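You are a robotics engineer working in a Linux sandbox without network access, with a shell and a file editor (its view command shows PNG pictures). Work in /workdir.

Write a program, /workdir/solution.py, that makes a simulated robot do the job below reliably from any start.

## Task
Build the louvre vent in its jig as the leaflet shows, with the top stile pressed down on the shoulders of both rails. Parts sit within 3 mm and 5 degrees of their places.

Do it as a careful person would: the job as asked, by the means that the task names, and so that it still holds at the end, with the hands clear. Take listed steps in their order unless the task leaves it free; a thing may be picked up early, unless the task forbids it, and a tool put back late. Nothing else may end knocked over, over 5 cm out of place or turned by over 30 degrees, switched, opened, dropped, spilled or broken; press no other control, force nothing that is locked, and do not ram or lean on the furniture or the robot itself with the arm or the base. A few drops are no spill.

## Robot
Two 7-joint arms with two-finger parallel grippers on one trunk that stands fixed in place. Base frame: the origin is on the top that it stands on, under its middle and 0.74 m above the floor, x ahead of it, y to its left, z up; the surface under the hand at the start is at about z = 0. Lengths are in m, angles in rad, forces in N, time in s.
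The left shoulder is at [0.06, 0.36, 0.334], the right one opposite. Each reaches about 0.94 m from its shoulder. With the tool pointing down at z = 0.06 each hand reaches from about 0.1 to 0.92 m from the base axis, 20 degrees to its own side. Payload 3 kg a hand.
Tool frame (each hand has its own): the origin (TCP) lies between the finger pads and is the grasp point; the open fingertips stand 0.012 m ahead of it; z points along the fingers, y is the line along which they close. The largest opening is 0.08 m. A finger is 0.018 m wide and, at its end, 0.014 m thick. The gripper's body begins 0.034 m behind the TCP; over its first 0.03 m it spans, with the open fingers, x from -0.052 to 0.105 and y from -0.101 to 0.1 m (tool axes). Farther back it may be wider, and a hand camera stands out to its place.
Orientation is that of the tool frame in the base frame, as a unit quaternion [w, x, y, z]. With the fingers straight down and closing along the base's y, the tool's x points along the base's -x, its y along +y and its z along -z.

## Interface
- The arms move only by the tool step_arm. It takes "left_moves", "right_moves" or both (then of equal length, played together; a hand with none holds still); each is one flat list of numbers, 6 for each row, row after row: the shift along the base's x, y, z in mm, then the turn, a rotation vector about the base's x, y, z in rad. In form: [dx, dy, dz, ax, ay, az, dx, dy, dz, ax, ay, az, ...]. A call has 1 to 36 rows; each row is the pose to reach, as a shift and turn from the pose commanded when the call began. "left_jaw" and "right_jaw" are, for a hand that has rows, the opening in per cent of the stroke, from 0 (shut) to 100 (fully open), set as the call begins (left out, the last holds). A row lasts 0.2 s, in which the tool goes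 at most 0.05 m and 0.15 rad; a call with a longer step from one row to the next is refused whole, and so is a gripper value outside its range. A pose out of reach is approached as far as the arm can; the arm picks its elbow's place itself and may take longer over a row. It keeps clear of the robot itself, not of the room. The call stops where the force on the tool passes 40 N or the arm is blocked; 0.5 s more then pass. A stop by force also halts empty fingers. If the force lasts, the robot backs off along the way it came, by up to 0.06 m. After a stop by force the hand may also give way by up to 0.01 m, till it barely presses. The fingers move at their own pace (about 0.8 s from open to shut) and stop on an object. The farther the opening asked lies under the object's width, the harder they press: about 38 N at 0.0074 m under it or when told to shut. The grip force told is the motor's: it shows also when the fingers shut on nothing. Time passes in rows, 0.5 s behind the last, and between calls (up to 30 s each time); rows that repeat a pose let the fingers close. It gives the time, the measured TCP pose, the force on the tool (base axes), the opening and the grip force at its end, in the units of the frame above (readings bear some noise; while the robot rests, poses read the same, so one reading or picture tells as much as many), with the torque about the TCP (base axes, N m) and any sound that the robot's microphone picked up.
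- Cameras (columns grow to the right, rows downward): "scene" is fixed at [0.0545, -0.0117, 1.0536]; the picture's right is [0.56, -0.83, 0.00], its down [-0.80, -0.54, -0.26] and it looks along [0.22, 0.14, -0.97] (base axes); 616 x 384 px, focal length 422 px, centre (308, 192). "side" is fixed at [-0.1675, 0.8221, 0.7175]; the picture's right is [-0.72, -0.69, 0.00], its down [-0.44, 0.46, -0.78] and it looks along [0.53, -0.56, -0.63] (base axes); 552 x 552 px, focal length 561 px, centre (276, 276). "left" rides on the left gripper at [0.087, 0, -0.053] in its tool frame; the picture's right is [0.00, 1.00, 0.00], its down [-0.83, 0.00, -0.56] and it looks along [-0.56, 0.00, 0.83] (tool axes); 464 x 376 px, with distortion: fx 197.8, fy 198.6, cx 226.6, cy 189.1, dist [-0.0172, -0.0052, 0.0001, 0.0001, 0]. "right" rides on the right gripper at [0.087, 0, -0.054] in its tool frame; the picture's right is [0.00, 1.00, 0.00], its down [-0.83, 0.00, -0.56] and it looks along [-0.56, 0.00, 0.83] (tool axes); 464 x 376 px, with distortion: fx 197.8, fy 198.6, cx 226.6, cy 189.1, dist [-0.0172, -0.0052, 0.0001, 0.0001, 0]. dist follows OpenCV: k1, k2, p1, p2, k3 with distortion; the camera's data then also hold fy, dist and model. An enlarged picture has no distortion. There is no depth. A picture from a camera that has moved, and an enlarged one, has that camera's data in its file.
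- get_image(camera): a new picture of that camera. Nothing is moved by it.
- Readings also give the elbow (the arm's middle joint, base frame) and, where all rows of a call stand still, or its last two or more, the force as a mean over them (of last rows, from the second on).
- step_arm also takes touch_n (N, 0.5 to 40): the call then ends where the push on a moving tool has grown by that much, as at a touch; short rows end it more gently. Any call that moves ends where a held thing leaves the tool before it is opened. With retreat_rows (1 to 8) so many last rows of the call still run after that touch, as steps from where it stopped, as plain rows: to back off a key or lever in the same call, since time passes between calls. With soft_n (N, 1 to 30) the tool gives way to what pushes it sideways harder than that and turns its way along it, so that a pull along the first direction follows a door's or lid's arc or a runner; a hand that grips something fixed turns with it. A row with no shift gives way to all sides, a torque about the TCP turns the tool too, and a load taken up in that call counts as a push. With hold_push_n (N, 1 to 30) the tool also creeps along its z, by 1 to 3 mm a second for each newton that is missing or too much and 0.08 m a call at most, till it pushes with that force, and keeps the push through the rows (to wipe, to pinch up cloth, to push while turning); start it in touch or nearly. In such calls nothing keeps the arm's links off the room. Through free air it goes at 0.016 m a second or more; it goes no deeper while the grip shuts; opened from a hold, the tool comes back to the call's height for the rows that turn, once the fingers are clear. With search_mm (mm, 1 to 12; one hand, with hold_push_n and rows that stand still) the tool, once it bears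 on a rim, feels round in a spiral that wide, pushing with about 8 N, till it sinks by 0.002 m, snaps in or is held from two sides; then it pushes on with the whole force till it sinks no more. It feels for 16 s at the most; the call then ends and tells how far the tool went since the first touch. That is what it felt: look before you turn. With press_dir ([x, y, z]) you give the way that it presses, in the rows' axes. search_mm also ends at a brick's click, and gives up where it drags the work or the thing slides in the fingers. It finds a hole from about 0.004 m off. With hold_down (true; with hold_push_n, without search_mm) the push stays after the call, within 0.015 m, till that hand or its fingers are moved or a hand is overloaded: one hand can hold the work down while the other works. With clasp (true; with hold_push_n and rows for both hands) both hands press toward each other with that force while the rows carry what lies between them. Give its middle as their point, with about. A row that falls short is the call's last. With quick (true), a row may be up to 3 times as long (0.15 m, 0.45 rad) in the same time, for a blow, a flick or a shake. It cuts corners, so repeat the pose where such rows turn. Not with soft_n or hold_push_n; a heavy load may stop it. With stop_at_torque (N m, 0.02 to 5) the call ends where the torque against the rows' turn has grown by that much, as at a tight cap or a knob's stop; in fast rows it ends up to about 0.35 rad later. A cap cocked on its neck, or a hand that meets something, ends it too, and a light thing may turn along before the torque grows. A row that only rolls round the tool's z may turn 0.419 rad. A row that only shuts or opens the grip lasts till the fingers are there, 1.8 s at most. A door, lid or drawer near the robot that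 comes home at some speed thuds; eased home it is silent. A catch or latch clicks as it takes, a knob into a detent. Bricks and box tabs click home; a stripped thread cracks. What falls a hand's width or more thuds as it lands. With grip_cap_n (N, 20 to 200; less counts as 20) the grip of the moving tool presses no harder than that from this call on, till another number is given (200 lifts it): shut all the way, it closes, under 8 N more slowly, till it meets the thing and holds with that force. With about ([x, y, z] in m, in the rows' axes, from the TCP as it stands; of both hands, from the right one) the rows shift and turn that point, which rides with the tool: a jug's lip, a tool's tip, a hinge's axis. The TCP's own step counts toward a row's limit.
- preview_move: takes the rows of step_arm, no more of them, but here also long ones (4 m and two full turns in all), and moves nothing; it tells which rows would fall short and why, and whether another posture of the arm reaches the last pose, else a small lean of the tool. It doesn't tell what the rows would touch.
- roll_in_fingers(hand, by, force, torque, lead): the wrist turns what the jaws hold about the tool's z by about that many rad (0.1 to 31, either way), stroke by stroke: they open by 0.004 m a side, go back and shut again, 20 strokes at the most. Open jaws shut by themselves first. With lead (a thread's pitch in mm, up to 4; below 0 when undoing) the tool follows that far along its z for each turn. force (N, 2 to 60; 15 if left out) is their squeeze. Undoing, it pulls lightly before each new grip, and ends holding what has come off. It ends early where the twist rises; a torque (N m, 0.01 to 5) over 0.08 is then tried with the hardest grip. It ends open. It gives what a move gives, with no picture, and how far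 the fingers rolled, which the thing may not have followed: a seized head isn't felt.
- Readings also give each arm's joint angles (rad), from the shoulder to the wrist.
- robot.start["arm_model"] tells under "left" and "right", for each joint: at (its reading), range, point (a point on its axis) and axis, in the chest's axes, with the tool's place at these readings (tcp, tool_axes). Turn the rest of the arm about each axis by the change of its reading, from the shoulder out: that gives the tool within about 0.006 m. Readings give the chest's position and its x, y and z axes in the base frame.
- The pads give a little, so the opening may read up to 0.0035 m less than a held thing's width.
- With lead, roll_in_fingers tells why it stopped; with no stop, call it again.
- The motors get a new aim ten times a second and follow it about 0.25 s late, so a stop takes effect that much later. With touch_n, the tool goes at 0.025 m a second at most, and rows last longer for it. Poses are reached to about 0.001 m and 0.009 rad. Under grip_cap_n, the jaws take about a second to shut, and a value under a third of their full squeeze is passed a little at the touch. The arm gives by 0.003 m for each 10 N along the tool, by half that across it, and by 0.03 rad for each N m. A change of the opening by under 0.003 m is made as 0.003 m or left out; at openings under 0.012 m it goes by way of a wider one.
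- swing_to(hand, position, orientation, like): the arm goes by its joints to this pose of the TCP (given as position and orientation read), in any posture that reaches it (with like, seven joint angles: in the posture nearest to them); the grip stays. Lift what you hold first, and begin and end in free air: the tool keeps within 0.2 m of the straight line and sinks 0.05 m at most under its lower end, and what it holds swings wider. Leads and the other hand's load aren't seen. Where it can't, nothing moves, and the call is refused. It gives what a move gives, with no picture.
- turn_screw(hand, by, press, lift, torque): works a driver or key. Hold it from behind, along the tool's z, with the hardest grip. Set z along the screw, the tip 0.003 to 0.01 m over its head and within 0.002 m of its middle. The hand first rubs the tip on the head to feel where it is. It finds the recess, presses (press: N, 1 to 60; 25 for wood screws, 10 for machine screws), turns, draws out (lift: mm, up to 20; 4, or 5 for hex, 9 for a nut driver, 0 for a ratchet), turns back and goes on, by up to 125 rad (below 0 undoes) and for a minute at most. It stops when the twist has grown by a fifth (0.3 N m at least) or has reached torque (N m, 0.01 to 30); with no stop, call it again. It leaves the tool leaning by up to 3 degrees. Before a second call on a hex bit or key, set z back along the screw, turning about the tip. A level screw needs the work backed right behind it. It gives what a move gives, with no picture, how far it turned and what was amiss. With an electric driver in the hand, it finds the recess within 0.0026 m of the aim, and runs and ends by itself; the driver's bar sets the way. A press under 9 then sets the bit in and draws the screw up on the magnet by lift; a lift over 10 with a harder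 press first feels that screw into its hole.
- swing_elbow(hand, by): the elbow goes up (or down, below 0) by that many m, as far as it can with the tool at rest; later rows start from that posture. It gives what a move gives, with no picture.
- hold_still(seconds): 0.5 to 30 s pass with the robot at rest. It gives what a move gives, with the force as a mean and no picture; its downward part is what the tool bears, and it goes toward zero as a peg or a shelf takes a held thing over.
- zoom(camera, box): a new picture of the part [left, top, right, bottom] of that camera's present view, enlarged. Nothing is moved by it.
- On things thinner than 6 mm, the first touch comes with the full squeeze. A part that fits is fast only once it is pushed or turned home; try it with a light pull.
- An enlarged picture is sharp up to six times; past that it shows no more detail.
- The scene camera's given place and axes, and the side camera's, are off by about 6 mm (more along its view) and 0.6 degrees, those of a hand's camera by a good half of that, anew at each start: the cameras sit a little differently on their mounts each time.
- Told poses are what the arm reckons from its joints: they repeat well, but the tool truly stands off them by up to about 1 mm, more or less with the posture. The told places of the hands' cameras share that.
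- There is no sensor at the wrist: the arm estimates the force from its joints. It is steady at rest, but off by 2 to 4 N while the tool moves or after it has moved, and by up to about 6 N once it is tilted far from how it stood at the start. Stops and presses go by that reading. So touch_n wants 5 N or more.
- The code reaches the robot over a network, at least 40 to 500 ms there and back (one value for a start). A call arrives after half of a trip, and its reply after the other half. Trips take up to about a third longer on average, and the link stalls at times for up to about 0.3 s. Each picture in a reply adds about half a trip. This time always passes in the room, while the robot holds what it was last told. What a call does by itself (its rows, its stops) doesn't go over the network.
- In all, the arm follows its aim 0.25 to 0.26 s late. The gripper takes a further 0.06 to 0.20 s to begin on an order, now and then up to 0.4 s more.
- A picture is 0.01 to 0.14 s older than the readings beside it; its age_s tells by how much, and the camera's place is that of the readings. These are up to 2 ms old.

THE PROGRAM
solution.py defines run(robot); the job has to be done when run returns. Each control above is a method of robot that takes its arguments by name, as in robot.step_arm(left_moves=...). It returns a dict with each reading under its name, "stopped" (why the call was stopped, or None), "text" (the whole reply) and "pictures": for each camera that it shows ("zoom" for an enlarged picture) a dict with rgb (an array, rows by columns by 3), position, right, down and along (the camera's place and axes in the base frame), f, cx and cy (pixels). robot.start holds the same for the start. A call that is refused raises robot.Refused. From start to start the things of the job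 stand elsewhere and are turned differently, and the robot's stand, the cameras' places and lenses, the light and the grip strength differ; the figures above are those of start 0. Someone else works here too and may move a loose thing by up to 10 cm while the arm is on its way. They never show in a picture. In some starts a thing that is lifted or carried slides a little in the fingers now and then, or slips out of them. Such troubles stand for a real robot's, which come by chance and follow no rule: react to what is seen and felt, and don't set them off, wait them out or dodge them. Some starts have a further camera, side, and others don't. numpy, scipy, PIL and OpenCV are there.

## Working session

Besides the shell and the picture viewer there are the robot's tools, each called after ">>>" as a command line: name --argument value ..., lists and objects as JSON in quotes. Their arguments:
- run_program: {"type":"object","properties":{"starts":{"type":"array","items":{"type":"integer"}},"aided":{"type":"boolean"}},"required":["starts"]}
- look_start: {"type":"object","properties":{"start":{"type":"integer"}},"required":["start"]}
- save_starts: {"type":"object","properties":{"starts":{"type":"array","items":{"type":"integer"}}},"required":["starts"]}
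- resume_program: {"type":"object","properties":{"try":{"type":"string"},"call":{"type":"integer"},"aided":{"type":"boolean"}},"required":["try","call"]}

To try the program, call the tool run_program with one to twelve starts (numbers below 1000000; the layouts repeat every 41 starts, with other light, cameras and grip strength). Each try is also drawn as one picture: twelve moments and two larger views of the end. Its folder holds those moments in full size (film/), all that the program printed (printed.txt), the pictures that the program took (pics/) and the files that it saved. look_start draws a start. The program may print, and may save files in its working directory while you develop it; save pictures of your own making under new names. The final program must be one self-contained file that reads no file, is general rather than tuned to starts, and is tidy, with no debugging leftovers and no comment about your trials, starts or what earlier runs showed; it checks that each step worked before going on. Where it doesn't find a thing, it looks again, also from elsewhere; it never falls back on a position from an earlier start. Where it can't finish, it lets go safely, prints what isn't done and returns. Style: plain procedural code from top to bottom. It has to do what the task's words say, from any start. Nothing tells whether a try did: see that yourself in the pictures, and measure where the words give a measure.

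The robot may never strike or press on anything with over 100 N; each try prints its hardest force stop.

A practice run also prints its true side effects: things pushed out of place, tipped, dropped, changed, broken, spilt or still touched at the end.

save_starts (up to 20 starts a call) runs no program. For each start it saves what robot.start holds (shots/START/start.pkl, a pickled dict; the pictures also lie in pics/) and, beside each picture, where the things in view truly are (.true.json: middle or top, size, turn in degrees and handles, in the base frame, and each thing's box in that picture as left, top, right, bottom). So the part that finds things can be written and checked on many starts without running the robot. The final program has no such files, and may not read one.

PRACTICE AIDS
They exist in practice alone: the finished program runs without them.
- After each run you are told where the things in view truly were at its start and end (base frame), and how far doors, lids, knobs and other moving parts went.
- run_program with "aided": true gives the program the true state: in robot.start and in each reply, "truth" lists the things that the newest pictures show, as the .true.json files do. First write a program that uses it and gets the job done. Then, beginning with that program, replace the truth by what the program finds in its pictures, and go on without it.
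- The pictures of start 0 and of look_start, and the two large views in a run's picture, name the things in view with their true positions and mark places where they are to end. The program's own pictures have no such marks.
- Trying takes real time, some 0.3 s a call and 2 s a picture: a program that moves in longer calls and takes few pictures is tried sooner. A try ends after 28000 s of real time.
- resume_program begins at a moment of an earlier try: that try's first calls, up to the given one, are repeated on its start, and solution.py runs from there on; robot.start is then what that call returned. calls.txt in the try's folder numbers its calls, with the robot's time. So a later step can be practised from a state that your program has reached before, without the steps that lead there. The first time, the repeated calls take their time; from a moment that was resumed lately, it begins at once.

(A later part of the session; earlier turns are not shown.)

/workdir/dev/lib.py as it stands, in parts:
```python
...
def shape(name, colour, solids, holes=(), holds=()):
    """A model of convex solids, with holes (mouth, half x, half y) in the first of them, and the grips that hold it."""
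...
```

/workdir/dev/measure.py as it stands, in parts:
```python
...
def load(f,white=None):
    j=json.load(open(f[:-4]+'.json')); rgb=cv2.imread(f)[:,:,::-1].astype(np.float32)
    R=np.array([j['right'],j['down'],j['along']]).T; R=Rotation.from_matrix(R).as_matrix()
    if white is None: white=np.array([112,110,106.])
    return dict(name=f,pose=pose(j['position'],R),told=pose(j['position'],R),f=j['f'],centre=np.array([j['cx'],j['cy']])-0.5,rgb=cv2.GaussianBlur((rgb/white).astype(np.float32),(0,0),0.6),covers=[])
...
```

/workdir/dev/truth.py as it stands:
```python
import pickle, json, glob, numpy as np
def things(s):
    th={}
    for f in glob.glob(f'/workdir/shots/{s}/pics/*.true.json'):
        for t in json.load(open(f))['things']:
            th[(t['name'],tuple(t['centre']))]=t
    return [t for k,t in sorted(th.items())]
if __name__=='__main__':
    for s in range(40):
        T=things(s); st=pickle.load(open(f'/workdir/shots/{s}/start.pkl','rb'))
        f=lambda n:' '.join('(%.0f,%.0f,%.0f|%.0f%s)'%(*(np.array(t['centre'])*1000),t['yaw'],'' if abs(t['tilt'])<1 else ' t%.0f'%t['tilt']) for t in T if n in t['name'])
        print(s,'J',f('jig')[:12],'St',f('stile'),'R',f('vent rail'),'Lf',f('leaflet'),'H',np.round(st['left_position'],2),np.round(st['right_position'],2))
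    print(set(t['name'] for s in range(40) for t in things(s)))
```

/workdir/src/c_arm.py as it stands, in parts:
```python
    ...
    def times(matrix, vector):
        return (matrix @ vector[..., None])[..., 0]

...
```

```bash
cd /workdir; cat src/i_job.py; cat dev/wrap.py; cat dev/surveys.py dev/t_leaf.py
```

```text
# ---------------------------------------------------------------- handling parts

def let_go(job, arm, spare, back):
    arm.load = None
    set_jaws(job, arm, arm.width + spare)
    feel(job, arm, arm.aim @ shift(z=-back), 12)


def close_on(job, arm, part, number):
    """Takes hold of the part, which lies before the open fingers, with its grip of this number."""
    grip, width = part.model.grips[number], part.model.widths[number]
    goal, start = part.pose @ grip, arm.aim
    feel(job, arm, goal @ shift(z=0.015 - BACK_OFF))
    if feel(job, arm, goal) < 0.004:
        opening = arm.opening
        go(job, arm, arm.aim, rest=4, opening=0)
        if -0.005 < arm.opening - width < 0.003:
            arm.load, arm.grip, arm.width = part, grip @ inv(goal) @ arm.told, width
            return
        set_jaws(job, arm, opening)
    feel(job, arm, start, 15)
    if arm.other.load is not part:
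        forget(job, part)
    raise Setback(f"the {arm.name} hand did not get hold of the {part.model.name}")


def look_again(job, arm, part):
    """Checks from the hand's place that a loose part still lies where it was."""
    view = look(job, arm, apply(part.pose, 1.3 * part.model.edges[:, 0]))
    standing = abs(part.pose[2, part.model.half.argmax()]) > 0.95
    result = fit_standing(job, part, [view]) if standing else fit(part.model, part.pose, [view], doubt((4, 4, 1), (0.5, 0.5, 2)), others(job, part))
    if result.count > 20 and result.outline < 0.55:
        forget(job, part)
        raise Setback(f"the {part.model.name} is not where it was")
    change, part.pose = difference(part.pose, result.pose), result.pose
    if length(change[:3]) > 0.005 or length(change[3:]) > 5 * DEG:
        part.studied = False
        raise Setback(f"the {part.model.name} has shifted")


def pick(job, part, plan):
    arm = plan.arm
    park(job, arm.other)
    set_jaws(job, arm, plan.picks.openings[plan.given])
    travel(job, arm, plan.picks.joints[plan.given])
    look_again(job, arm, part)
    close_on(job, arm, part, plan.given)
    if feel(job, arm, raised(arm.aim, LIFT), 25) > 0.02:
        let_go(job, arm, 0.01, 0.05)
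        forget(job, part)
        raise Setback(f"the {part.model.name} did not come up")
    measure_load(job, arm)


def hand_over(job, part, plan):
    giver, taker = plan.arm, plan.arm.other
    park(job, taker)
    travel(job, giver, plan.meeting.giver)
    opening = part.model.widths[plan.taken] + 0.024
    set_jaws(job, taker, opening)
    travel(job, taker, plan.meeting.taker)
    as_planned = measure_load(job, giver)
    hand = gripper_boxes(part.pose @ part.model.grips[plan.taken] @ shift(z=np.linspace(-BACK_OFF, 0, 5)), opening)
    if not as_planned or clearance(hand, gripper_boxes(giver.told, giver.opening + 0.012)).min() < 0.004:
        raise Setback(f"the {part.model.name} has slid in the {giver.name} hand")
    close_on(job, taker, part, plan.taken)
    let_go(job, giver, 0.012, BACK_OFF)
    park(job, giver)


def drag(job, part, plan):
    """Draws a lying part along the table with shut fingertips."""
    arm = plan.arm
    park(job, arm.other)
    set_jaws(job, arm, 0)
    travel(job, arm, plan.joints)
    look_again(job, arm, part)
    spot = part.pose @ plan.spot
    feel(job, arm, spot @ shift(z=-0.03))
    feel(job, arm, spot @ shift(z=0.006), 6, 0.003)
    if length((arm.told - spot)[:3, 3]) < 0.0055:
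        go(job, arm, plan.slide @ arm.aim, step=0.006, hold_push_n=7, press_dir=[0, 0, -1])
        part.pose = plan.slide @ part.pose
    feel(job, arm, arm.told @ shift(z=-BACK_OFF), 20)
    forget(job, part)


def fetch(job, step):
    """Picks up a part for this step, or else draws one to where it can be picked up."""
    parts = loose(job, step.model)
    for part in parts:
        if not part.studied:
            study(job, part)
        plan = plan_transfer(job, part, step)
        if plan:
            return pick(job, part, plan)
    for part in parts:
        plan = plan_drag(job, part, step)
        if plan:
            return drag(job, part, plan)
    raise Setback(f"no {step.model.name} can be picked up")


def height_over(part, seat):
    return part.pose[2, 3] - seat[2, 3]


def put(job, part, step, plan):
    """Lowers the held part into its seat, pushes it home and lets go."""
    arm, model, seat = plan.arm, part.model, plan.puts.seats[plan.given]
    hover = raised(seat, step.depth + HOVER)
    mouth = apply(pose(seat[:3, 3] - (reach_down(model, seat) - step.depth) * Z), np.c_[CORNERS * 0.035, np.zeros(4)])
    park(job, arm.other)
    travel(job, arm, plan.puts.joints[plan.given])
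    for _ in range(2):
        for _ in range(3):
            if not measure_load(job, arm, np.r_[mouth, mouth * [1, 1, 0]]):
                raise Setback(f"the {model.name} has slid in the {arm.name} hand")
            error = difference(part.pose, hover)
            if length(error[:3]) < 0.002 and length(error[3:]) < 1 * DEG:
                break
            feel(job, arm, hover @ arm.grip)
        for twist in np.array([0, 1, -1, 2, -2]) * min(1.2 * DEG, MM / model.half[0]):
            goal = seat @ turn(Z, twist) @ arm.grip
            feel(job, arm, raised(goal, min(height_over(part, seat) + 0.002, step.depth + 0.003)), 15)
            feel(job, arm, raised(goal, -0.009), 18, 0.002)
            if not step.depth - 0.008 < height_over(part, seat) < step.depth - 0.002:
                break
        if height_over(part, seat) < step.depth - 0.008:
            break
        feel(job, arm, hover @ arm.grip, 25)
    else:
        raise Setback(f"{step.name} did not go in")
    let_go(job, arm, 0.007, 0.05)
    check_seated(job, part, raised(seat, max(height_over(part, seat), 0)))
    if step.name == "the top stile":
        press(job, part, seat)


def check_seated(job, part, place):
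    """Measures a part that has been let go or pressed in its seat."""
    part.pose = place
    views = work_views(job, np.r_[corners(part), corners(part) * [1, 1, 0]], part)
    result = fit(STILE, place, views, doubt((1, 1, 2), 0.7), others(job, part)) if part.model is STILE else fit_standing(job, part, views)
    part.pose = result.pose
    if result.outline < 0.5:
        forget(job, part)
        raise Setback(f"the {part.model.name} is not in its seat")


def press(job, part, seat):
    """Presses a part that stands in its seat home with shut fingertips: a stile at both its ends."""
    for x in (-0.112, 0.112) if part.model is STILE else (0,):
        spot = apply(part.pose, (x, 0, 0)) + reach_down(part.model, seat) * Z
        arm, joints = plan_press(job, part, spot)
        park(job, arm.other)
        set_jaws(job, arm, 0)
        travel(job, arm, joints)
        above = arm.aim
        feel(job, arm, raised(above, -0.03))
        feel(job, arm, raised(above, -0.05 - height_over(part, seat)), 15 if part.model is SLAT else 32, 0.002)
        feel(job, arm, above, 20)
    check_seated(job, part, raised(part.pose, -height_over(part, seat) / 2))


def set_down(job, arm):
    """Lays the held part on a free piece of the table: flat where the grip allows it, else as it hangs."""
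    part, model, count = arm.load, arm.load.model, 150
    spots = flat(*job.random.uniform(*work_area(job), (count, 3)).T, job.random.uniform(-np.pi, np.pi, count))
    for axes in (turn(X, job.random.integers(4, size=count) * np.pi / 2) @ model.rest, pose(axes=part.pose[:3, :3])):
        seats = raised(spots @ axes, reach_down(model, spots @ axes))
        seats = seats[clearance(carried(seats, model.boxes), obstacles_for(job, arm, part)[1:]) >= FAR]
        puts = plan_puts(job, arm, part, seats, 0.05, arm.grip[None], np.array([arm.width]), 65 * DEG)
        if np.isfinite(puts.costs[0]):
            park(job, arm.other)
            travel(job, arm, puts.joints[0])
            feel(job, arm, raised(puts.seats[0], 0.03) @ arm.grip, 6)
            break
    feel(job, arm, raised(arm.aim, -arm.aim[2, 3]), 6)
    let_go(job, arm, 0.012, 0.05)
    forget(job, part)


# ---------------------------------------------------------------- the job

def open_steps(job):
    """The steps that are not done, each with its empty seats."""
    steps = steps_of(job)
    for step in steps:
        step.seats = np.array([seat for seat in step.seats if not occupant(job, step.model, seat)])
    return [step for step in steps if len(step.seats)]


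def work_on(job, step):
    """Does the next thing that this step needs."""
    for arm in job.arms:
        if arm.load:
            plan = arm.load.model is step.model and arm.load.setbacks < 5 and plan_transfer(job, arm.load, step)
            if not plan:
                return set_down(job, arm)
            return hand_over(job, arm.load, plan) if plan.meeting else put(job, arm.load, step, plan)
    for seat in step.seats:
        part = occupant(job, step.model, seat, step.depth - 0.005)
        if part:
            return press(job, part, seat)
    return fetch(job, step)


def build(job):
    """Works through the steps till all are done, a part cannot be found, or a step has been tried in vain for too long."""
    fewest_empty, tries = np.inf, 0
    while tries < 30:
        tries += 1
        job.chance += tries > 4
        try:
            if not any(arm.load for arm in job.arms):
                take_stock(job)
            steps = open_steps(job) if job.calibrated else []
            if not steps or not loose(job, steps[0].model):
                return
            empty = sum(len(step.seats) for step in steps)
            if empty < fewest_empty:
                fewest_empty, tries, job.chance = empty, 0, 0
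            work_on(job, steps[0])
        except (Setback, job.robot.Refused) as trouble:
            print(trouble)
            job.chance += 1
            for arm in job.arms:
                if arm.load:
                    arm.load.setbacks += 1


def finish(job):
    """Lays down what the hands still hold, takes them clear and tells what is not done."""
    for arm in job.arms * 3:
        try:
            if arm.load:
                set_down(job, arm)
            park(job, arm)
        except (Setback, job.robot.Refused) as trouble:
            print(trouble)
    undone = [step.name for step in open_steps(job)] if job.calibrated else ["everything, as the jig was not found"]
    print("Not done: " + ", ".join(undone) if undone else "The vent is built.")


def run(robot):
    np.seterr(all="ignore")
    arms = [read_arm(robot.start, name) for name in ("left", "right")]
    arms[0].other, arms[1].other = arms[1], arms[0]
    job = Record(robot=robot, arms=arms, things=[], jig=None, calibrated=False, last_seen=None, searches=0, chance=0, random=np.random.default_rng(0))
    note(job, robot.start)
    for arm in arms:
        arm.aim = arm.told
        go(job, arm, raised(arm.aim, 0.4 - arm.aim[2, 3]), step=0.04)
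    build(job)
    finish(job)


# ======== development wrapper
import time as _t, pickle as _p, functools as _f
np.set_printoptions(precision=1, suppress=True, linewidth=220)
_S = Record(job=None, n=0, depth=0, clock=0.0, truth=[], calls=0)
_SW = []; _RF = []; _LOG = open('log.txt', 'w'); _print = print
def _log(*a): _print('%6.1f' % _S.clock, '  ' * _S.depth + ' '.join(str(x) for x in a), flush=True, file=_LOG)
def print(*a): _log('PRINT', *a); _print('%.0f' % _S.clock, *a)
def _mm(v): return np.round(np.asarray(v) * 1000, 1)
_note = note
def note(job, reply):
    _S.job, _S.clock = job, reply['clock']
    if reply.get('stopped') and 'as much as was asked' not in reply['stopped']: _log('STOP', reply['stopped'], 'gaps', reply['left_finger_gap'], reply['right_finger_gap'])
    _note(job, reply)
def _true(model, T):
    key = {'stile': 'stile', 'rail': 'vent rail', 'slat': 'louvre slat'}.get(model.name)
    c = [np.array(t['centre']) for t in _S.truth if key and key in t['name']]
    return '' if not c else 'true-err %s' % _mm(T[:3, 3] - min(c, key=lambda p: length(p - T[:3, 3])))
def _draw(view, model, T, covers):
    im = np.clip(view.rgb * 150, 0, 255).astype(np.uint8)[..., ::-1].copy()
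    pts = visible_samples(model, T, view, covers)[0]
    for p in project(view, apply(T, pts))[0]: cv2.circle(im, tuple(np.round(p * 4).astype(int).tolist()), 3, (0, 255, 255), -1, cv2.LINE_AA, 2)
    return im
def _save(tag, views, model, T, covers):
    _S.n += 1
    if views: cv2.imwrite('f%03d_%s.jpg' % (_S.n, tag), np.hstack([_draw(v, model, T, covers) for v in views[:3]]))
    return 'f%03d' % _S.n
_fit = fit
def fit(model, T, views, spread, covers):
    r = _fit(model, T, views, spread, covers)
    import sys
    fr = sys._getframe(1); names = []
    while fr and len(names) < 4: names.append(fr.f_code.co_name); fr = fr.f_back
    if not set(names) & {'measure', 'find', 'find_in_rack'}:
        who = [n for n in names if n not in ('fit_standing', '<listcomp>', '<genexpr>')][0]
        d = difference(T, r.pose)
        tag = _save(who + '_' + model.name, views, model, r.pose, covers) if who != 'work_views' or length(d[:3]) > 0.002 else ''
        if tag and r.outline < 0.7: _p.dump((model.name, T, [dict(v.__dict__, arm=v.arm.name, rgb=v.rgb.astype(np.float16)) for v in views], spread, covers), open(tag + '.pkl', 'wb'))
        if tag: _log('fit', who, model.name, tag, 'out %.2f ends %.2f n %d merit %.0f' % (r.outline, r.ends, r.count, r.merit), 'd', _mm(d[:3]), d[3:] / DEG, _true(model, r.pose) if who != 'work_views' else '')
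    return r
_measure = measure
def measure(model, T, views, covers, rough=1.0):
    r = _measure(model, T, views, covers, rough)
    if rough == 1.0: _log('measure', model.name, _save('study', views, model, r.pose, covers), 'out %.2f ends %.2f merit %.0f' % (r.outline, r.ends, r.merit), _mm(r.pose[:3, 3]), 'up', r.pose[2, :3], _true(model, r.pose))
    return r
_feel = feel
def feel(job, arm, goal, force=8.0, step=0.005):
    r = _feel(job, arm, goal, force, step)
    if job.stopped or r > 0.002: _log('feel', arm.name, 'F', force, 'short', _mm(r), 'at', _mm(arm.told[:3, 3]), 'force', arm.force, 'load', _mm(arm.load.pose[:3, 3]) if arm.load else '')
    return r
def _traced(name, show):
    fn = globals()[name]
    def inner(*a, **k):
        _log(name, show(*a)); _S.depth += 1
        try: return fn(*a, **k)
        finally: _S.depth -= 1
    globals()[name] = inner
def _g(T): return '%s z%s y%s' % (_mm(T[:3, 3]), T[:3, 2], T[:3, 1])
_traced('survey', lambda job, s: s)
_traced('study', lambda job, part: part.model.name)
_traced('pick', lambda job, part, plan: '%s %s at %s grip %s cost %.1f' % (plan.arm.name, part.model.name, _mm(part.pose[:3, 3]), _g(part.model.grips[plan.given]), plan.cost))
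_traced('hand_over', lambda job, part, plan: '%s %s grip %s cost %.1f' % (plan.arm.name, part.model.name, _g(part.model.grips[plan.taken]), plan.cost))
_traced('put', lambda job, part, step, plan: '%s %s cost %.1f' % (plan.arm.name, step.name, plan.cost))
_traced('drag', lambda job, part, plan: '%s %s %s cost %.1f' % (plan.arm.name, part.model.name, _mm(plan.slide[:3, 3]), plan.cost))
_traced('press', lambda job, part, seat: '%s proud %s' % (part.model.name, _mm(part.pose[2, 3] - seat[2, 3])))
_traced('set_down', lambda job, arm: arm.name)
_close_on = close_on
def close_on(job, arm, part, number):
    _close_on(job, arm, part, number); _log('closed', arm.name, 'gap', _mm(arm.opening), 'of', _mm(arm.width))
_calibrate = calibrate
def calibrate(job, views):
    _calibrate(job, views); _log('calibrated jig', _mm(job.jig.pose[:3, 3]), [_mm(difference(np.eye(4), a.correction)) for a in job.arms])
_find_missing = find_missing
def find_missing(job, views):
    before = list(job.things); t = _t.process_time()
    _p.dump(([dict(v.__dict__, arm=v.arm.name) for v in views], [(t_.model.name, t_.pose) for t_ in job.things]), open('views%04d.pkl' % _S.clock, 'wb')) if job.calibrated and len(job.things) > 1 else None
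    _find_missing(job, views)
    _log('found (%.0f s)' % (_t.process_time() - t), '; '.join('%s %s' % (x.model.name, _mm(x.pose[:3, 3]).round()) for x in job.things if x not in before and job.calibrated), 'missing', [m.name for m in missing(job)])
_run = run
def run(robot):
    class R:
        start, Refused = robot.start, robot.Refused
        def __getattr__(self, n):
            def call(**k):
                _S.calls += 1
                job = _S.job
                if n == 'swing_to':
                    arm = [a for a in job.arms if a.name == k['hand']][0]; q0, t0 = arm.joints.copy(), _S.clock
                try: r = getattr(robot, n)(**k)
                except robot.Refused as e:
                    if n == 'swing_to':
                        _RF.append(dict(arm=arm.name, q0=q0, like=np.array(k['like']), other=arm.other.joints, t=t0, opening=arm.opening, oopening=arm.other.opening, text=str(e)))
                        _p.dump(_RF, open('refused.pkl', 'wb'))
                    raise
                if n == 'swing_to':
                    q1, like = np.array(r[arm.name + '_joint angles']), np.array(k['like'])
                    way = tool_at(arm, np.linspace(q0, like, 30))[:, :3, 3]
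                    _SW.append(dict(arm=arm.name, q0=q0, like=like, q1=q1, t0=t0, t1=r['clock'], text=r['text'][:300], stopped=r.get('stopped'), path=length(np.diff(way, axis=0)).sum(), load=arm.load.model.name if arm.load else None,
                                    grip=arm.grip, opening=arm.opening, other=arm.other.joints, things=[(x.model.name, x.pose) for x in job.things] if r.get('stopped') else None))
                    _p.dump(_SW, open('swings.pkl', 'wb'))
                    if np.abs(q1 - like).max() > 0.05: _log('SWING', arm.name, 'off', np.round(q1 - like, 2).tolist())
                t = r.get('truth')
                if t: _S.truth = t['things'] if isinstance(t, dict) else t
                return r
            return call
    t0 = _t.time(); _run(R())
    print('cpu %.0f s' % _t.process_time(), 'real %.0f s' % (_t.time() - t0), 'calls', _S.calls)
from world import *
import json,glob,re,os
from PIL import Image
def survey_views(run,corrected=True,count=6):
    d=f'/workdir/runs/{run}/'; s=int(run.split('start')[1])%41
    job=world(s); log=open(d+'log.txt').read()
    t_end=float([l for l in log.splitlines() if 'found' in l][0].split()[0])
    m=re.search(r'calibrated jig \[[^]]*\] \[array\(\[([^]]*)\]\), array\(\[([^]]*)\]\)\]',log)
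    corr=[moved(np.eye(4),np.array(eval(g))/1000) if corrected else np.eye(4) for g in m.groups()]
    times={int(l.split()[0]):float(l.split()[1]) for l in open(d+'calls.txt') if l[0].isdigit()}
    S=pickle.load(open(d+'swings.pkl','rb')); views=[]; white={}
    for f in sorted(glob.glob(d+'pics/*_zoom.json'),key=lambda f:int(os.path.basename(f).split('_')[0])):
        n=int(os.path.basename(f).split('_')[0])
        if times[n]>t_end+3 or len(views)>=count: break
        p=json.load(open(f)); told=pose(p['position'],Rotation.from_matrix(np.array([p['right'],p['down'],p['along']]).T).as_matrix())
        last=min((x for x in S if x['t1']<=times[n]+1),key=lambda x:length(difference(tool_at(job.arms[x['arm']=='right'],x['q1'])@MOUNT,told))); k=last['arm']=='right'; arm=job.arms[k]
        arm.joints,arm.other.joints=last['q1'],last['other']
        covers=[gripper_boxes(tool_at(arm,arm.joints),0.08)[:5],link_boxes(arm,arm.joints)[:4],arm.base,CAMERA_POST,gripper_boxes(tool_at(arm.other,arm.other.joints),0.08),link_boxes(arm.other,arm.other.joints),arm.other.base]
        v=Record(arm=arm,told=told,pose=told@corr[k],f=p['f'],centre=np.array([p['cx'],p['cy']])-0.5,rgb=cv2.GaussianBlur(np.array(Image.open(f[:-4]+'png').convert('RGB')).astype(np.float32),(0,0),0.6),covers=np.concatenate(covers))
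        if k not in white: white[k]=table_colour(v)
        v.rgb/=white[k]; views.append(v)
    return job,views
def draw(views,items,name,cols=3):
    ims=[]
    for v in views:
        im=np.clip(v.rgb*130,0,255).astype(np.uint8)[...,::-1].copy()
        for model,T,col in items:
            for e in model.edges[~model.hollow]:
                p,dd=project(v,apply(T,e[:2]))
                if dd.min()>0.02: cv2.line(im,*[tuple(np.clip(np.round(x),-9999,9999).astype(int).tolist()) for x in p],col,1,cv2.LINE_AA)
        ims.append(cv2.resize(im,(464,376)))
    while len(ims)%cols: ims.append(ims[0]*0)
    cv2.imwrite(name,np.vstack([np.hstack(ims[i:i+cols]) for i in range(0,len(ims),cols)]))
RUNS=sorted(os.path.basename(os.path.dirname(f)) for f in glob.glob('/workdir/runs/*/swings.pkl'))
import sys,time
from surveys import *
np.seterr(all='ignore'); np.set_printoptions(precision=0,suppress=True,linewidth=200)
for run in sys.argv[1:] or RUNS:
  for corrected in (False,True):
    job,views=survey_views(run,corrected); true=all_of(job,LEAFLET)[0].pose
    known=[t for t in job.things if t.model in (JIG,RACK,STAND,SLAT)]
    C=search(LEAFLET,views,known); R=[measure(LEAFLET,T,views,boxes_of(known),1.5) for T in C]; rt=measure(LEAFLET,true,views,boxes_of(known),1.5)
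    print(run,len(views),'true: %.2f/%.0f'%(rt.outline,rt.merit),(rt.pose-true)[:3,3]*1000,'|',' '.join('%s>%s %.2f/%.0f;'%((c-true)[:2,3]*1000,(r.pose-true)[:2,3]*1000,r.outline,r.merit) for c,r in zip(C,R)),flush=True)
  if sys.argv[1:]: draw(views,[(LEAFLET,true,(0,255,0)),(LEAFLET,max(R,key=lambda r:r.merit).pose,(0,0,255))],f'/workdir/view/leaf_{run}.png')
```

```bash
cd /workdir; cat src/d_plan.py
```

```text
# ---------------------------------------------------------------- planning

BACK_OFF = 0.07
LIFT = 0.06
HOVER = 0.015
LEAN = 33 * DEG
LYING_THINGS = block((-1, 2), (-2, 2), (-1, 0.038))[None]


def boxes_of(things):
    return np.concatenate([np.zeros((0, 4, 4))] + [carried(thing.pose, thing.model.boxes) for thing in things])


def work_area(job):
    """Two opposite corners of the part of the table, round the jig, over which things are handled."""
    return job.jig.pose[:3, 3] + [[-0.08, -0.4, 0], [0.24, 0.4, 0]]


def obstacles_for(job, arm, without=None):
    """What stands in this arm's way while the other one is parked; the table comes first."""
    things = [thing for thing in job.things if thing is not without]
    return np.concatenate([TABLE, CAMERA_POST, OUT_OF_BOUNDS, boxes_of(things), arm.other.base, link_boxes(arm.other, PARK)[:2]])


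def body_clearance(arm, joints, hand, obstacles):
    """Room between the arm's links and the obstacles, and between the arm's own parts. 'hand' holds boxes in the tool frame."""
    links, hand = link_boxes(arm, joints), carried(tool_at(arm, joints), hand)
    own = np.concatenate([np.broadcast_to(arm.base, joints.shape[:-1] + arm.base.shape), links[..., :4, :, :]], -3)
    return np.minimum.reduce([clearance(links, obstacles), clearance(links[..., 3:, :, :], own[..., :3, :, :]),
                              clearance(hand, own), clearance(hand, np.array([arm.keep_out, arm.other.keep_out]))])


def crowding(gap, least=0.0):
    """A cost for little room, infinite for too little."""
    return np.where(gap > least, 1.5 * np.exp(-np.maximum(gap - least, 0) / 0.006), np.inf)


def along(paths, steps=4):
    """More poses between those of each path."""
    share = np.arange(steps)[:, None] / steps
    between = moved(paths[:, :-1, None], share * difference(paths[:, :-1], paths[:, 1:])[:, :, None])
    return np.concatenate([between.reshape(len(paths), steps * (paths.shape[1] - 1), 4, 4), paths[:, -1:]], 1)


def add_postures(job, arm, paths, costs, obstacles, most=150):
    """Finds the best posture for each of the cheapest tool paths. Gives the whole costs, and the joints along each path.

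    The longer a step has been tried in vain, the more chance is mixed into the costs, so that other ways get their turn.
    """
    def effort(joints):
        result = strain(arm, joints)
        good = np.isfinite(result)
        result[good] += crowding(body_clearance(arm, joints[good], GRIPPER[4:], obstacles), 0.008)
        return np.where(good, result + 0.1 * np.abs(joints - arm.joints).max(-1), np.inf)

    def best_of(joints, ratings, ranks):
        return np.take_along_axis(joints, np.argsort(ratings, 1)[:, ranks, None], 1)

    costs = costs + min(job.chance, 5) * job.random.random(len(costs))
    total, joints = np.full(len(paths), np.inf), np.full(paths.shape[:2] + (7,), np.nan)
    chosen = np.argsort(costs)[:min(most, np.isfinite(costs).sum())]
    if len(chosen):
        tried = postures(arm, paths[chosen, 1])
        tried = best_of(tried, strain(arm, tried), np.r_[0:12, 12:48:2])
        tried = best_of(tried, effort(tried), [0, 1, 3, 7])
        tried = [follow(arm, tried, paths[chosen, :1]), tried]
        for k in range(2, paths.shape[1]):
            tried.append(follow(arm, tried[-1], paths[chosen, k, None]))
        tried = np.stack(tried, 2)
        efforts = effort(tried).max(2)
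        total[chosen], joints[chosen] = costs[chosen] + efforts.min(1), tried[np.arange(len(chosen)), efforts.argmin(1)]
    return total, joints


def plan_picks(job, arm, part, places, numbers, most=150):
    """For the part at these places and its grips of these numbers: the cost, the opening to come with and the joints to start from."""
    model, obstacles = part.model, obstacles_for(job, arm, part)
    tools = places @ model.grips[numbers]
    paths = np.stack([tools @ shift(z=-BACK_OFF), tools, raised(tools, LIFT)], 1)
    costs, openings = np.full(len(tools), np.inf), np.zeros(len(tools))
    usable = np.flatnonzero((tools[:, 2, 2] < -0.2) & (clearance(gripper_boxes(model.grips[numbers], model.widths[numbers] + 0.006), model.boxes) > 0.002))
    for spare, risk in ((0.018, 0.0), (0.012, 0.3), (0.007, 1.0)):
        opening = model.widths[numbers[usable]] + spare
        hands = gripper_boxes(along(paths[usable], 3), opening[:, None])
        cost = model.grip_costs[numbers[usable]] + risk + crowding(clearance(hands, obstacles[1:]).min(1))
        better = (cost < costs[usable]) & (clearance(hands[:, 3], TABLE) > 0)
        costs[usable[better]], openings[usable[better]] = cost[better], opening[better]
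    costs, joints = add_postures(job, arm, paths, costs + 1 + tools[:, 2, 2], obstacles, most)
    return Record(costs=costs, openings=openings, joints=joints[:, 0])


def plan_puts(job, arm, part, seats, depth, grips, widths, lean):
    """For each grip: the cost of lowering the part by 'depth' into the best seat, that seat, the way in and its first joints."""
    model, obstacles = part.model, obstacles_for(job, arm, part)
    seats = (seats[:, None] @ model.symmetries).reshape(-1, 4, 4)
    ways = 0.045 * SIDES
    hovers = np.repeat(raised(seats, depth + HOVER), len(ways), 0)
    entries = raised(hovers @ pose(np.tile(ways, (len(seats), 1))), 0.04 if depth < 0.02 else 0.005)
    seats = np.repeat(seats, len(ways), 0)
    entry_costs = crowding(clearance(carried(entries, model.boxes), obstacles), 0.012)
    entry_costs[clearance(carried(along(np.stack([entries, hovers], 1)), model.boxes), obstacles).min(1) < 0.003] = np.inf

    upright = (seats[:, None] @ grips)[..., 2, 2]
    s, g = np.nonzero((upright < -np.cos(lean)) & np.isfinite(entry_costs)[:, None])
    plan = Record(costs=np.full(len(grips), np.inf), seats={}, entries={}, joints={})
    if len(s):
        tools = seats[s] @ grips[g]
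        paths = np.stack([entries[s] @ grips[g], hovers[s] @ grips[g], tools, tools @ shift(z=-0.05)], 1)
        gaps = clearance(gripper_boxes(paths, widths[g, None] + 0.004), obstacles)
        off_centre = length((tools - seats[s])[:, :2, 3])
        costs = entry_costs[s] + 0.5 * crowding(gaps.min(1), -0.002) + crowding(gaps[:, 0], 0.008) + 10 * (1 + upright[s, g]) + 15 * off_centre
        costs, joints = add_postures(job, arm, paths, costs, obstacles)
        for k in np.argsort(-costs):
            plan.costs[g[k]], plan.seats[g[k]], plan.entries[g[k]], plan.joints[g[k]] = costs[k], seats[s[k]], entries[s[k]], joints[k, 0]
    return plan


def plan_meeting(job, giver, part, given, taken):
    """Where one hand can pass the part to the other: the cost, and the joints that both start from."""
    model, arms, random = part.model, (giver, giver.other), job.random
    meetings = pose(random.uniform(*work_area(job) + np.outer((0.14, 0.4), Z), (20000, 3)), Rotation.from_quat(random.normal(size=(20000, 4))).as_matrix())
    tools = [meetings @ given, meetings @ taken]
    wrists = [apply(tool, [(0, 0, -0.21)])[:, 0] for tool in tools]
    over_work = np.exp(-(length((meetings - job.jig.pose)[:, :2, 3]) / 0.25) ** 2)
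    costs = 6 * meetings[:, 2, 3] + 1.5 * over_work
    guess = costs + 8 * np.maximum(0.2 - (wrists[0] - wrists[1])[:, 1] * np.sign(giver.points[0, 1]), 0)
    for arm, tool, wrist in zip(arms, tools, wrists):
        guess += 60 * (length(wrist - arm.points[0]) - 0.52) ** 2 + 20 * np.maximum(0.24 - wrist[:, 2], 0) + 3 * np.maximum(tool[:, 2, 2], 0)
    chosen = np.argsort(guess)[:250]
    costs = costs[chosen] + crowding(clearance(carried(meetings[chosen], model.boxes), obstacles_for(job, giver, part)), 0.02)
    joints = []
    for arm, tool, backs in zip(arms, tools, ((0, -BACK_OFF), (-BACK_OFF, 0))):
        paths, obstacles = tool[chosen, None] @ shift(z=np.array(backs)), obstacles_for(job, arm, part)
        costs = costs + crowding(clearance(gripper_boxes(paths, 0.06), obstacles).min(1), 0.02)
        costs, found = add_postures(job, arm, paths, costs, obstacles)
        joints.append(found)
    good = np.flatnonzero(np.isfinite(costs))
    giving, taking = joints[0][good, :, None], joints[1][good, None]
    for arm, these, those in ((arms[0], giving, taking), (arms[1], taking, giving)):
        body = np.concatenate([link_boxes(arm.other, those), gripper_boxes(tool_at(arm.other, those), 0.06)], -3)
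        costs[good] += crowding(clearance(link_boxes(arm, these), body).min((1, 2)), 0.008)
    best = np.argmin(costs)
    return Record(cost=costs[best], giver=joints[0][best, 0], taker=joints[1][best, 0])


def plan_transfer(job, part, step):
    """The cheapest way to bring the part into a seat of this step: with one hand, from hand to hand, or else there and back again."""
    model, holders = part.model, [arm for arm in job.arms if arm.load is part]
    grips = np.concatenate([model.grips, [arm.grip for arm in holders] or np.zeros((0, 4, 4))])
    widths, numbers = np.r_[model.widths, [arm.width for arm in holders]], np.arange(len(model.grips))
    puts = {arm: plan_puts(job, arm, part, step.seats, step.depth, grips, widths, LEAN) for arm in job.arms}
    if holders:
        picks = {arm: Record(costs=np.r_[numbers + np.inf, 0 if arm in holders else np.inf]) for arm in job.arms}
    else:
        picks = {arm: plan_picks(job, arm, part, part.pose, numbers) for arm in job.arms}

    def passing(given, onward):
        taken = np.argsort(onward + model.grip_costs)[:min(np.isfinite(onward).sum(), 60)]
        hands = [gripper_boxes(grips[k], widths[k] + spare) for k, spare in ((given, 0.012), (taken, 0.024))]
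        return taken, onward[taken] + model.grip_costs[taken] + 2 * crowding(clearance(hands[0][:, None], hands[1]), 0.012)

    direct = {arm: picks[arm].costs + puts[arm].costs for arm in job.arms}
    plans = [Record(cost=costs.min(), arm=arm, given=costs.argmin(), meeting=None) for arm, costs in direct.items()]
    onward = {arm: puts[arm].costs[numbers] for arm in job.arms}
    for _ in range(2):
        pairs = []
        for arm in job.arms:
            given = np.flatnonzero(np.isfinite(picks[arm].costs))
            taken, costs = passing(given, onward[arm.other])
            pairs += [(picks[arm].costs[given[i]] + costs[i, j], arm, given[i], taken[j]) for i, j in np.argwhere(np.isfinite(costs))]
        pairs.sort(key=lambda pair: pair[0])
        for cost, arm, given, taken in pairs[:8] + pairs[8::max(len(pairs) // 12, 1)]:
            if min(known.cost for known in plans) > cost + 8:
                meeting = plan_meeting(job, arm, part, grips[given], grips[taken])
                plans.append(Record(cost=cost + meeting.cost + 2, arm=arm, given=given, taken=taken, meeting=meeting))
        best = min(plans, key=lambda known: known.cost)
        if np.isfinite(best.cost):
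            best.picks, best.puts = picks[best.arm], puts[best.arm]
            return best
        onward = {arm: passing(numbers, onward[arm.other])[1].min(1, initial=np.inf) + 6 for arm in job.arms}
    return None


def ways_left(job, part, places, numbers, obstacles):
    """How far a lying part has yet to be drawn from each of these places, round the obstacles, till a hand has room for one of these grips."""
    model, steps = part.model, np.arange(-16, 17) * 0.012
    cells = shift(*np.meshgrid(steps, steps)) @ part.pose
    free = clearance(carried(raised(cells, 0.002), model.boxes), obstacles) > -0.003
    tight = np.concatenate([obstacles, [arm.keep_out for arm in job.arms]])
    room = np.max([clearance(gripper_boxes(cells @ model.grips[k], model.widths[k] + 0.018), tight) for k in numbers], 0)
    ways = 0.5 * length(cells[..., :3, 3] - work_area(job).mean(0)) + 15 * np.maximum(0.012 - room, 0)
    for _ in range(30):
        ways = np.where(free, np.minimum(ways, minimum_filter(ways, 3) + 0.012), np.inf)
    return (ways + 2 * length((cells - places[:, None, None])[..., :3, 3])).min((1, 2))


def plan_drag(job, part, step):
    """How shut fingertips can draw a lying part to where it can be gripped, or nearer to such a place. None if they cannot."""
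    model, lengthwise = part.model, np.argmax(part.model.half)
    obstacles = np.concatenate([obstacles_for(job, job.arms[0], part)[1:], job.arms[0].base])
    angles, distances = np.array(list(itertools.product(np.arange(0, 360, 22.5) * DEG, (0.02, 0.03, 0.04, 0.055, 0.075, 0.1, 0.14, 0.19)))).T
    slides = shift(distances * np.cos(angles), distances * np.sin(angles))
    ends = slides @ part.pose
    rubbing = clearance(carried(raised(along(np.stack([np.broadcast_to(part.pose, ends.shape), ends], 1), 10), 0.002), model.boxes), obstacles)
    free = (rubbing.min(1) > np.minimum(rubbing[:, 0], 0.004) - 0.001) & np.all(np.abs(ends - job.jig.pose)[:, :2, 3] < [0.32, 0.52], 1)
    slides, ends = slides[free], ends[free]
    from_above = np.argsort(model.grip_costs + 12 * (part.pose @ model.grips)[:, 2, 2])[:12]
    if not len(ends) or abs(part.pose[2, lengthwise]) > 0.5:
        return None
    gripping = np.full(len(ends), 13.0)
    for arm in job.arms:
        puts = plan_puts(job, arm, part, step.seats, step.depth, model.grips[from_above], model.widths[from_above], LEAN)
        picks = plan_picks(job, arm, part, np.repeat(ends, len(from_above), 0), np.tile(from_above, len(ends)), 600)
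        gripping = np.minimum(gripping, (picks.costs.reshape(len(ends), -1) + np.minimum(puts.costs, 5)).min(1))
    worth = gripping + 40 * ways_left(job, part, ends, from_above[:6], obstacles) + 6 * distances[free]

    shares, yaws, tilts = np.array(list(itertools.product((0, -0.3, 0.3, -0.6, 0.6), np.arange(0, 360, 22.5) * DEG, np.array(TILTS[:5]) * DEG))).T
    height = np.delete(np.abs(part.pose[2, :3]) * model.half, lengthwise).sum() + 0.009 * np.abs(np.sin(tilts)) + 0.014 * abs(part.pose[2, lengthwise])
    spots = part.pose[:3, 3] + np.outer(shares * model.half[lengthwise], part.pose[:3, lengthwise]) + np.outer(height, Z)
    tools = pose(spots) @ turn(Z, yaws) @ turn(Y, np.pi + tilts) @ shift(z=-0.012)
    touches, best = np.stack([tools @ shift(z=-BACK_OFF), tools], 1), Record(cost=np.inf)
    for arm in job.arms:
        obstacles = obstacles_for(job, arm, part)

        def rated(paths, costs):
            gaps = clearance(gripper_boxes(along(paths, 3), 0.0), obstacles[1:]).min(1)
            return add_postures(job, arm, paths, costs + crowding(gaps, 0.001), obstacles, 400)

        handling = 4 * np.abs(shares) + 3 * np.abs(tilts)
        t, s = np.array(list(itertools.product(np.argsort(rated(touches, handling)[0])[:12], range(len(slides))))).T
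        costs, joints = rated(np.concatenate([touches[t], slides[s, None] @ touches[t, ::-1]], 1), handling[t] + worth[s])
        n = costs.argmin()
        if costs[n] < best.cost:
            best = Record(cost=costs[n], arm=arm, joints=joints[n, 0], spot=inv(part.pose) @ tools[t[n]], slide=slides[s[n]])
    return best if np.isfinite(best.cost) else None


def plan_press(job, part, spot):
    """The arm that presses on this spot of the part with shut fingertips, and its joints above the spot."""
    tools = pose(spot) @ turn(Z, np.arange(0, 360, 15) * DEG) @ turn(Y, np.pi) @ shift(z=-0.012)
    paths, plans = np.stack([raised(tools, 0.035), tools], 1), []
    for arm in job.arms:
        obstacles = obstacles_for(job, arm, part)
        costs, joints = add_postures(job, arm, paths, crowding(clearance(gripper_boxes(tools, 0.0), obstacles), -0.012), obstacles)
        plans.append((costs.min() + np.abs(arm.other.joints - PARK).max(), arm, joints[costs.argmin(), 0]))
    cost, arm, joints = min(plans, key=lambda plan: plan[0])
    if not np.isfinite(cost):
        raise Setback(f"no hand can press on the {part.model.name}")
    return arm, joints


def plan_looks(job, arm, points, covers, distance, count):
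    """Stations (cost, joints) from which the arm's camera sees the points, each from another side."""
    yaw, tilt, roll = job.random.uniform((-np.pi, 0, -np.pi), (np.pi, 45 * DEG, np.pi), (300, 3)).T
    cameras = pose(points.mean(0)) @ turn(Z, yaw) @ turn(X, np.pi + tilt) @ turn(Z, roll) @ shift(z=-distance) @ turn(X, -10 * DEG)
    tools, obstacles = cameras @ inv(MOUNT), obstacles_for(job, arm)
    blocked = hidden(np.tile(points, (len(tools), 1)), np.repeat(cameras[:, :3, 3], len(points), 0), covers).reshape(len(tools), -1).mean(1)
    costs = 4 * blocked + 40 * np.maximum(0.1 - tools[:, 0, 3], 0) + crowding(clearance(gripper_boxes(tools, 0.08), obstacles), 0.025)
    costs, joints = add_postures(job, arm, np.stack([tools, tools], 1), costs, obstacles, 100)
    stations, here = [], arm.joints
    while len(stations) < count and np.isfinite(costs).any():
        best = np.argmin(costs + np.nan_to_num(0.5 * np.abs(joints[:, 0] - here).max(1)))
        here = joints[best, 0]
        stations.append((costs[best], here))
        costs = costs + 2 * np.exp(-(length(difference(cameras[best], cameras)[:, 3:]) / (60 * DEG)) ** 2)
        costs = costs + 3 * np.exp(-(length((cameras - cameras[best])[:, :3, 3]) / distance / (30 * DEG)) ** 2)
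    return stations


def load_boxes(arm):
    """The hand and what it holds, in the tool frame."""
    hand = gripper_boxes(np.eye(4), arm.opening)
    return np.concatenate([hand, carried(inv(arm.grip), arm.load.model.boxes)]) if arm.load else hand


def plan_route(job, arm, goal):
    """Postures through which the arm gets to the goal joints by straight joint moves, clear of everything.

    Routes are grown from both ends till two meet: first upward and back along the arm's trail, then at random.
    A load stays low and over the work area, where it can be found again if it falls.
    """
    other, hand, random = arm.other, load_boxes(arm), job.random
    things = [thing for thing in job.things if thing is not arm.load and thing is not other.load]
    obstacles = np.concatenate([LYING_THINGS, CAMERA_POST, OUT_OF_BOUNDS, boxes_of(things), other.base, link_boxes(other, other.joints),
                                carried(tool_at(other, other.joints), load_boxes(other))])

    def room(joints):
        return np.minimum(clearance(carried(tool_at(arm, joints), hand), obstacles), body_clearance(arm, joints, hand, obstacles))

    def advance(start, target):
        way = np.linspace(start, target, int(length(target - start) / 0.025) + 2)
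        free = room(way) > np.minimum((end_gaps - 0.002 + 0.03 * length(way[:, None] - ends)).min(1), 0.027 - 0.015 * leniency)
        if arm.load:
            places, marks = tool_at(arm, way)[:, :3, 3], np.r_[end_tools[:, :3, 3], [work_area(job).mean(0) + 0.22 * Z]]
            free &= np.maximum(marks.min(0) - places, places - marks.max(0)).max(1) < 0.04 + 0.4 * leniency ** 2
        return target if free.all() else way[max(free.argmin() - 2, 0)]

    def shortened(route):
        stops, kept = np.concatenate([np.linspace(a, b, 3, endpoint=False) for a, b in zip(route, route[1:])] + [route[-1:]]), [0]
        while kept[-1] < len(stops) - 1:
            ahead = range(len(stops) - 1, kept[-1] + 1, -1)
            kept.append(next((k for k in ahead if np.all(advance(stops[kept[-1]], stops[k]) == stops[k])), kept[-1] + 1))
        return stops[kept]

    ends = np.array([arm.joints, goal])
    end_tools, end_gaps, lifted = tool_at(arm, ends), room(ends), [ends]
    for height in (0.04, 0.08, 0.13, 0.19, 0.26):
        lifted.append(follow(arm, lifted[-1], raised(end_tools, height)))
    trees, hints = [[ends[:1]], [ends[1:]]], [[pair[0] for pair in lifted] + arm.trail, [pair[1] for pair in lifted]]
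    for attempt, leniency in enumerate(np.linspace(0, 1, 700)):
        hint, side = divmod(attempt % 130, 2)
        if hint < len(hints[side]):
            target = hints[side][hint]
        elif attempt % 4 < 2:
            target = trees[side][random.integers(len(trees[side]))][-1] + random.normal(size=7) * 0.25
        else:
            target = random.dirichlet((1, 1, 0.7)) @ np.r_[ends, [MIDWAY]] + random.normal(size=7) * random.uniform(0, 0.7)
        if np.isfinite(strain(arm, target)):
            for tree in (trees[side], trees[1 - side]):
                route = min(tree, key=lambda route: length(route[-1] - target))
                target = advance(route[-1], target)
                tree.append(np.r_[route, [target]] if np.any(target != route[-1]) else route)
            if np.all(trees[0][-1][-1] == trees[1][-1][-1]):
                return shortened(shortened(np.r_[trees[1][-1], trees[0][-1][-2::-1]])[::-1])[1:]
    raise Setback(f"no free way for the {arm.name} arm")
```

```bash
cd /workdir; cat dev/world.py; ls runs/022_start43 | head -30; ls runs/022_start43/pics | head -30; head -30 runs/022_start43/calls.txt | cut -c1-200; ls runs/*/swings.pkl | wc -l; ls shots | tr '\n' ' '
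```

```text
from lib import *
import pickle
from truth import things
def down(x,y,z,yaw=0,tilt=0): return flat(x,y,z,yaw*DEG)@turn(Y,tilt*DEG)@pose(axes=np.diag([-1.,1,-1]))
def thing(m,T): return Record(model=m,pose=T,studied=True,setbacks=0)
def true_things(s):
    T=things(s); out=[]
    sl=np.array([t['centre'] for t in T if 'slat' in t['name']])
    c=(sl.max(0)+sl.min(0))/2
    jx=round((c[0]-0.075-0.135)/0.05)*0.05+0.135; jy=round((c[1]+0.3)/0.05)*0.05
    out+=[thing(JIG,flat(jx,jy,0,90*DEG)),thing(RACK,flat(jx+0.075,jy-0.3,0,0)),thing(STAND,flat(jx+0.075,jy+0.29,0,0))]
    for t in T:
        x,y,z=t['centre']; yaw=t['yaw']*DEG
        if 'leaflet' in t['name']: out.append(thing(LEAFLET,flat(x,y,0,yaw+90*DEG)@shift(-0.0965)@LEAFLET.rest))
        if 'stile' in t['name']: out.append(thing(STILE,flat(x,y,z,yaw)))
        if 'rail' in t['name']: out.append(thing(RAIL,flat(x,y,z,yaw)@turn(X,t['tilt']*DEG)))
        if 'slat' in t['name']: out.append(thing(SLAT,flat(x,y,z,yaw)))
    return out
def world(s):
    st=pickle.load(open(f'/workdir/shots/{s}/start.pkl','rb'))
    arms=[read_arm(st,h) for h in ('left','right')]; arms[0].other,arms[1].other=arms[1],arms[0]
    for a,sg in zip(arms,(1,-1)):
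        a.joints=PARK; a.opening=0.04; a.told=tool_at(a,PARK)
    th=true_things(s)
    return Record(arms=arms,things=th,jig=th[0],tries=0,chance=0,random=np.random.default_rng(0))
calls.txt
f001_calibrate_jig.jpg
f002_calibrate_jig.jpg
f003_calibrate_jig.jpg
f004_calibrate_jig.jpg
f005_calibrate_jig.jpg
f006_calibrate_jig.jpg
f007_calibrate_jig.jpg
f008_calibrate_jig.jpg
f009_study.jpg
f010_look_again_stile.jpg
f011_study.jpg
f012_look_again_stile.jpg
f013_measured_near_stile.jpg
f014_measured_near_stile.jpg
f015_measured_near_stile.jpg
f016_measured_near_stile.jpg
f017_measured_near_stile.jpg
f018_check_seated_stile.jpg
f019_look_again_slat.jpg
f020_measured_near_slat.jpg
f021_measured_near_slat.jpg
f022_measured_near_slat.jpg
f023_check_seated_slat.jpg
f024_look_again_slat.jpg
f025_measured_near_slat.jpg
f026_measured_near_slat.jpg
f027_measured_near_slat.jpg
f028_check_seated_slat.jpg
f029_look_again_slat.jpg
000_left.json
000_left.png
000_right.json
000_right.png
000_scene.json
000_scene.png
000_side.json
000_side.png
007_zoom.json
007_zoom.png
010_zoom.json
010_zoom.png
013_zoom.json
013_zoom.png
021_zoom.json
021_zoom.png
023_zoom.json
023_zoom.png
027_zoom.json
027_zoom.png
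033_zoom.json
033_zoom.png
035_zoom.json
035_zoom.png
038_zoom.json
038_zoom.png
040_zoom.json
040_zoom.png
047_zoom.json
047_zoom.png
1 1.2 s step_arm
2 2.7 s step_arm
3 5.7 s swing_to
4 7.5 s swing_to
5 9.0 s swing_to
6 9.4 s zoom
7 11.2 s swing_to
8 11.7 s zoom
9 13.4 s swing_to
10 16.2 s swing_to
11 16.6 s zoom
12 21.0 s swing_to
13 23.0 s swing_to
14 25.4 s swing_to
15 29.0 s swing_to
16 29.4 s zoom
17 31.7 s swing_to
18 32.1 s zoom
19 34.7 s swing_to
20 36.8 s swing_to
21 37.2 s zoom
22 69.2 s swing_to
23 72.0 s swing_to
24 75.0 s swing_to
25 75.4 s zoom
26 78.3 s swing_to
27 78.7 s zoom
28 84.5 s swing_to
29 85.0 s zoom
30 88.3 s swing_to
20
0 1 10 11 12 13 14 15 16 17 18 19 2 20 21 22 23 24 25 26 27 28 29 3 30 31 32 33 34 35 36 37 38 39 4 5 6 7 8 9 
```

```bash
cd /workdir; python3 - <<'E'
s=open('dev/surveys.py').read()
s=s.replace("""        if times[n]>t_end+3 or len(views)>=count: break
""","""        if len(views)>=count: break
""").replace("last=min((x for x in S if x['t1']<=times[n]+1),","last=min((x for x in S if x['t1']<=t_end+1),")
s=s.replace("        p=json.load(open(f));","        p=json.load(open(f))\n        if p['f']>210*np.array(Image.open(f[:-4]+'png')).shape[1]/464: break\n       ")
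open('dev/surveys.py','w').write(s)
E
cd dev; export OMP_NUM_THREADS=1; time python3 t_leaf.py 022_start43 022_start68; cat ../runs/022_start43/pics/007_zoom.json
```

```text
022_start43 6 true: 0.83/87 [-1.  0.  2.] | [ -83. -163.]>[ -68. -128.] 0.29/7; [ -62. -138.]>[ -41. -106.] 0.35/15; [-104. -193.]>[-129. -227.] 0.30/5; [ -90. -126.]>[ -91. -105.] 0.48/39;
022_start43 6 true: 0.76/72 [1. 2. 2.] | [ -82. -163.]>[-100. -204.] 0.27/5; [ -61. -138.]>[ -40. -105.] 0.30/11; [-102. -194.]>[ -66. -145.] 0.38/6; [ -85. -109.]>[ -91. -111.] 0.52/41;
022_start68 6 true: 0.72/69 [-1. -2.  0.] | [-15.  -7.]>[-2. -2.] 0.74/70; [-25.  40.]>[-39.  -2.] 0.62/100; [-15. 113.]>[-36. 113.] 0.52/70; [-17. -70.]>[-2. -2.] 0.76/70;
022_start68 6 true: 0.76/81 [-1. -0.  1.] | [-15.  -8.]>[-2. -1.] 0.76/80; [-11. 112.]>[ 1. 94.] 0.56/45; [-16.  68.]>[-36. 112.] 0.54/80; [-16.  37.]>[-36.  97.] 0.52/82;
{"position": [0.3607, 0.1889, 0.4987], "right": [-0.0012, 1.0, -0.0003], "down": [0.9276, 0.0012, 0.3736], "along": [0.3736, 0.0002, -0.9276], "f": 180.8, "cx": 225.5, "cy": 191.4, "age_s": 0.044}
real	0m32.307s
user	0m30.542s
sys	0m2.627s
```

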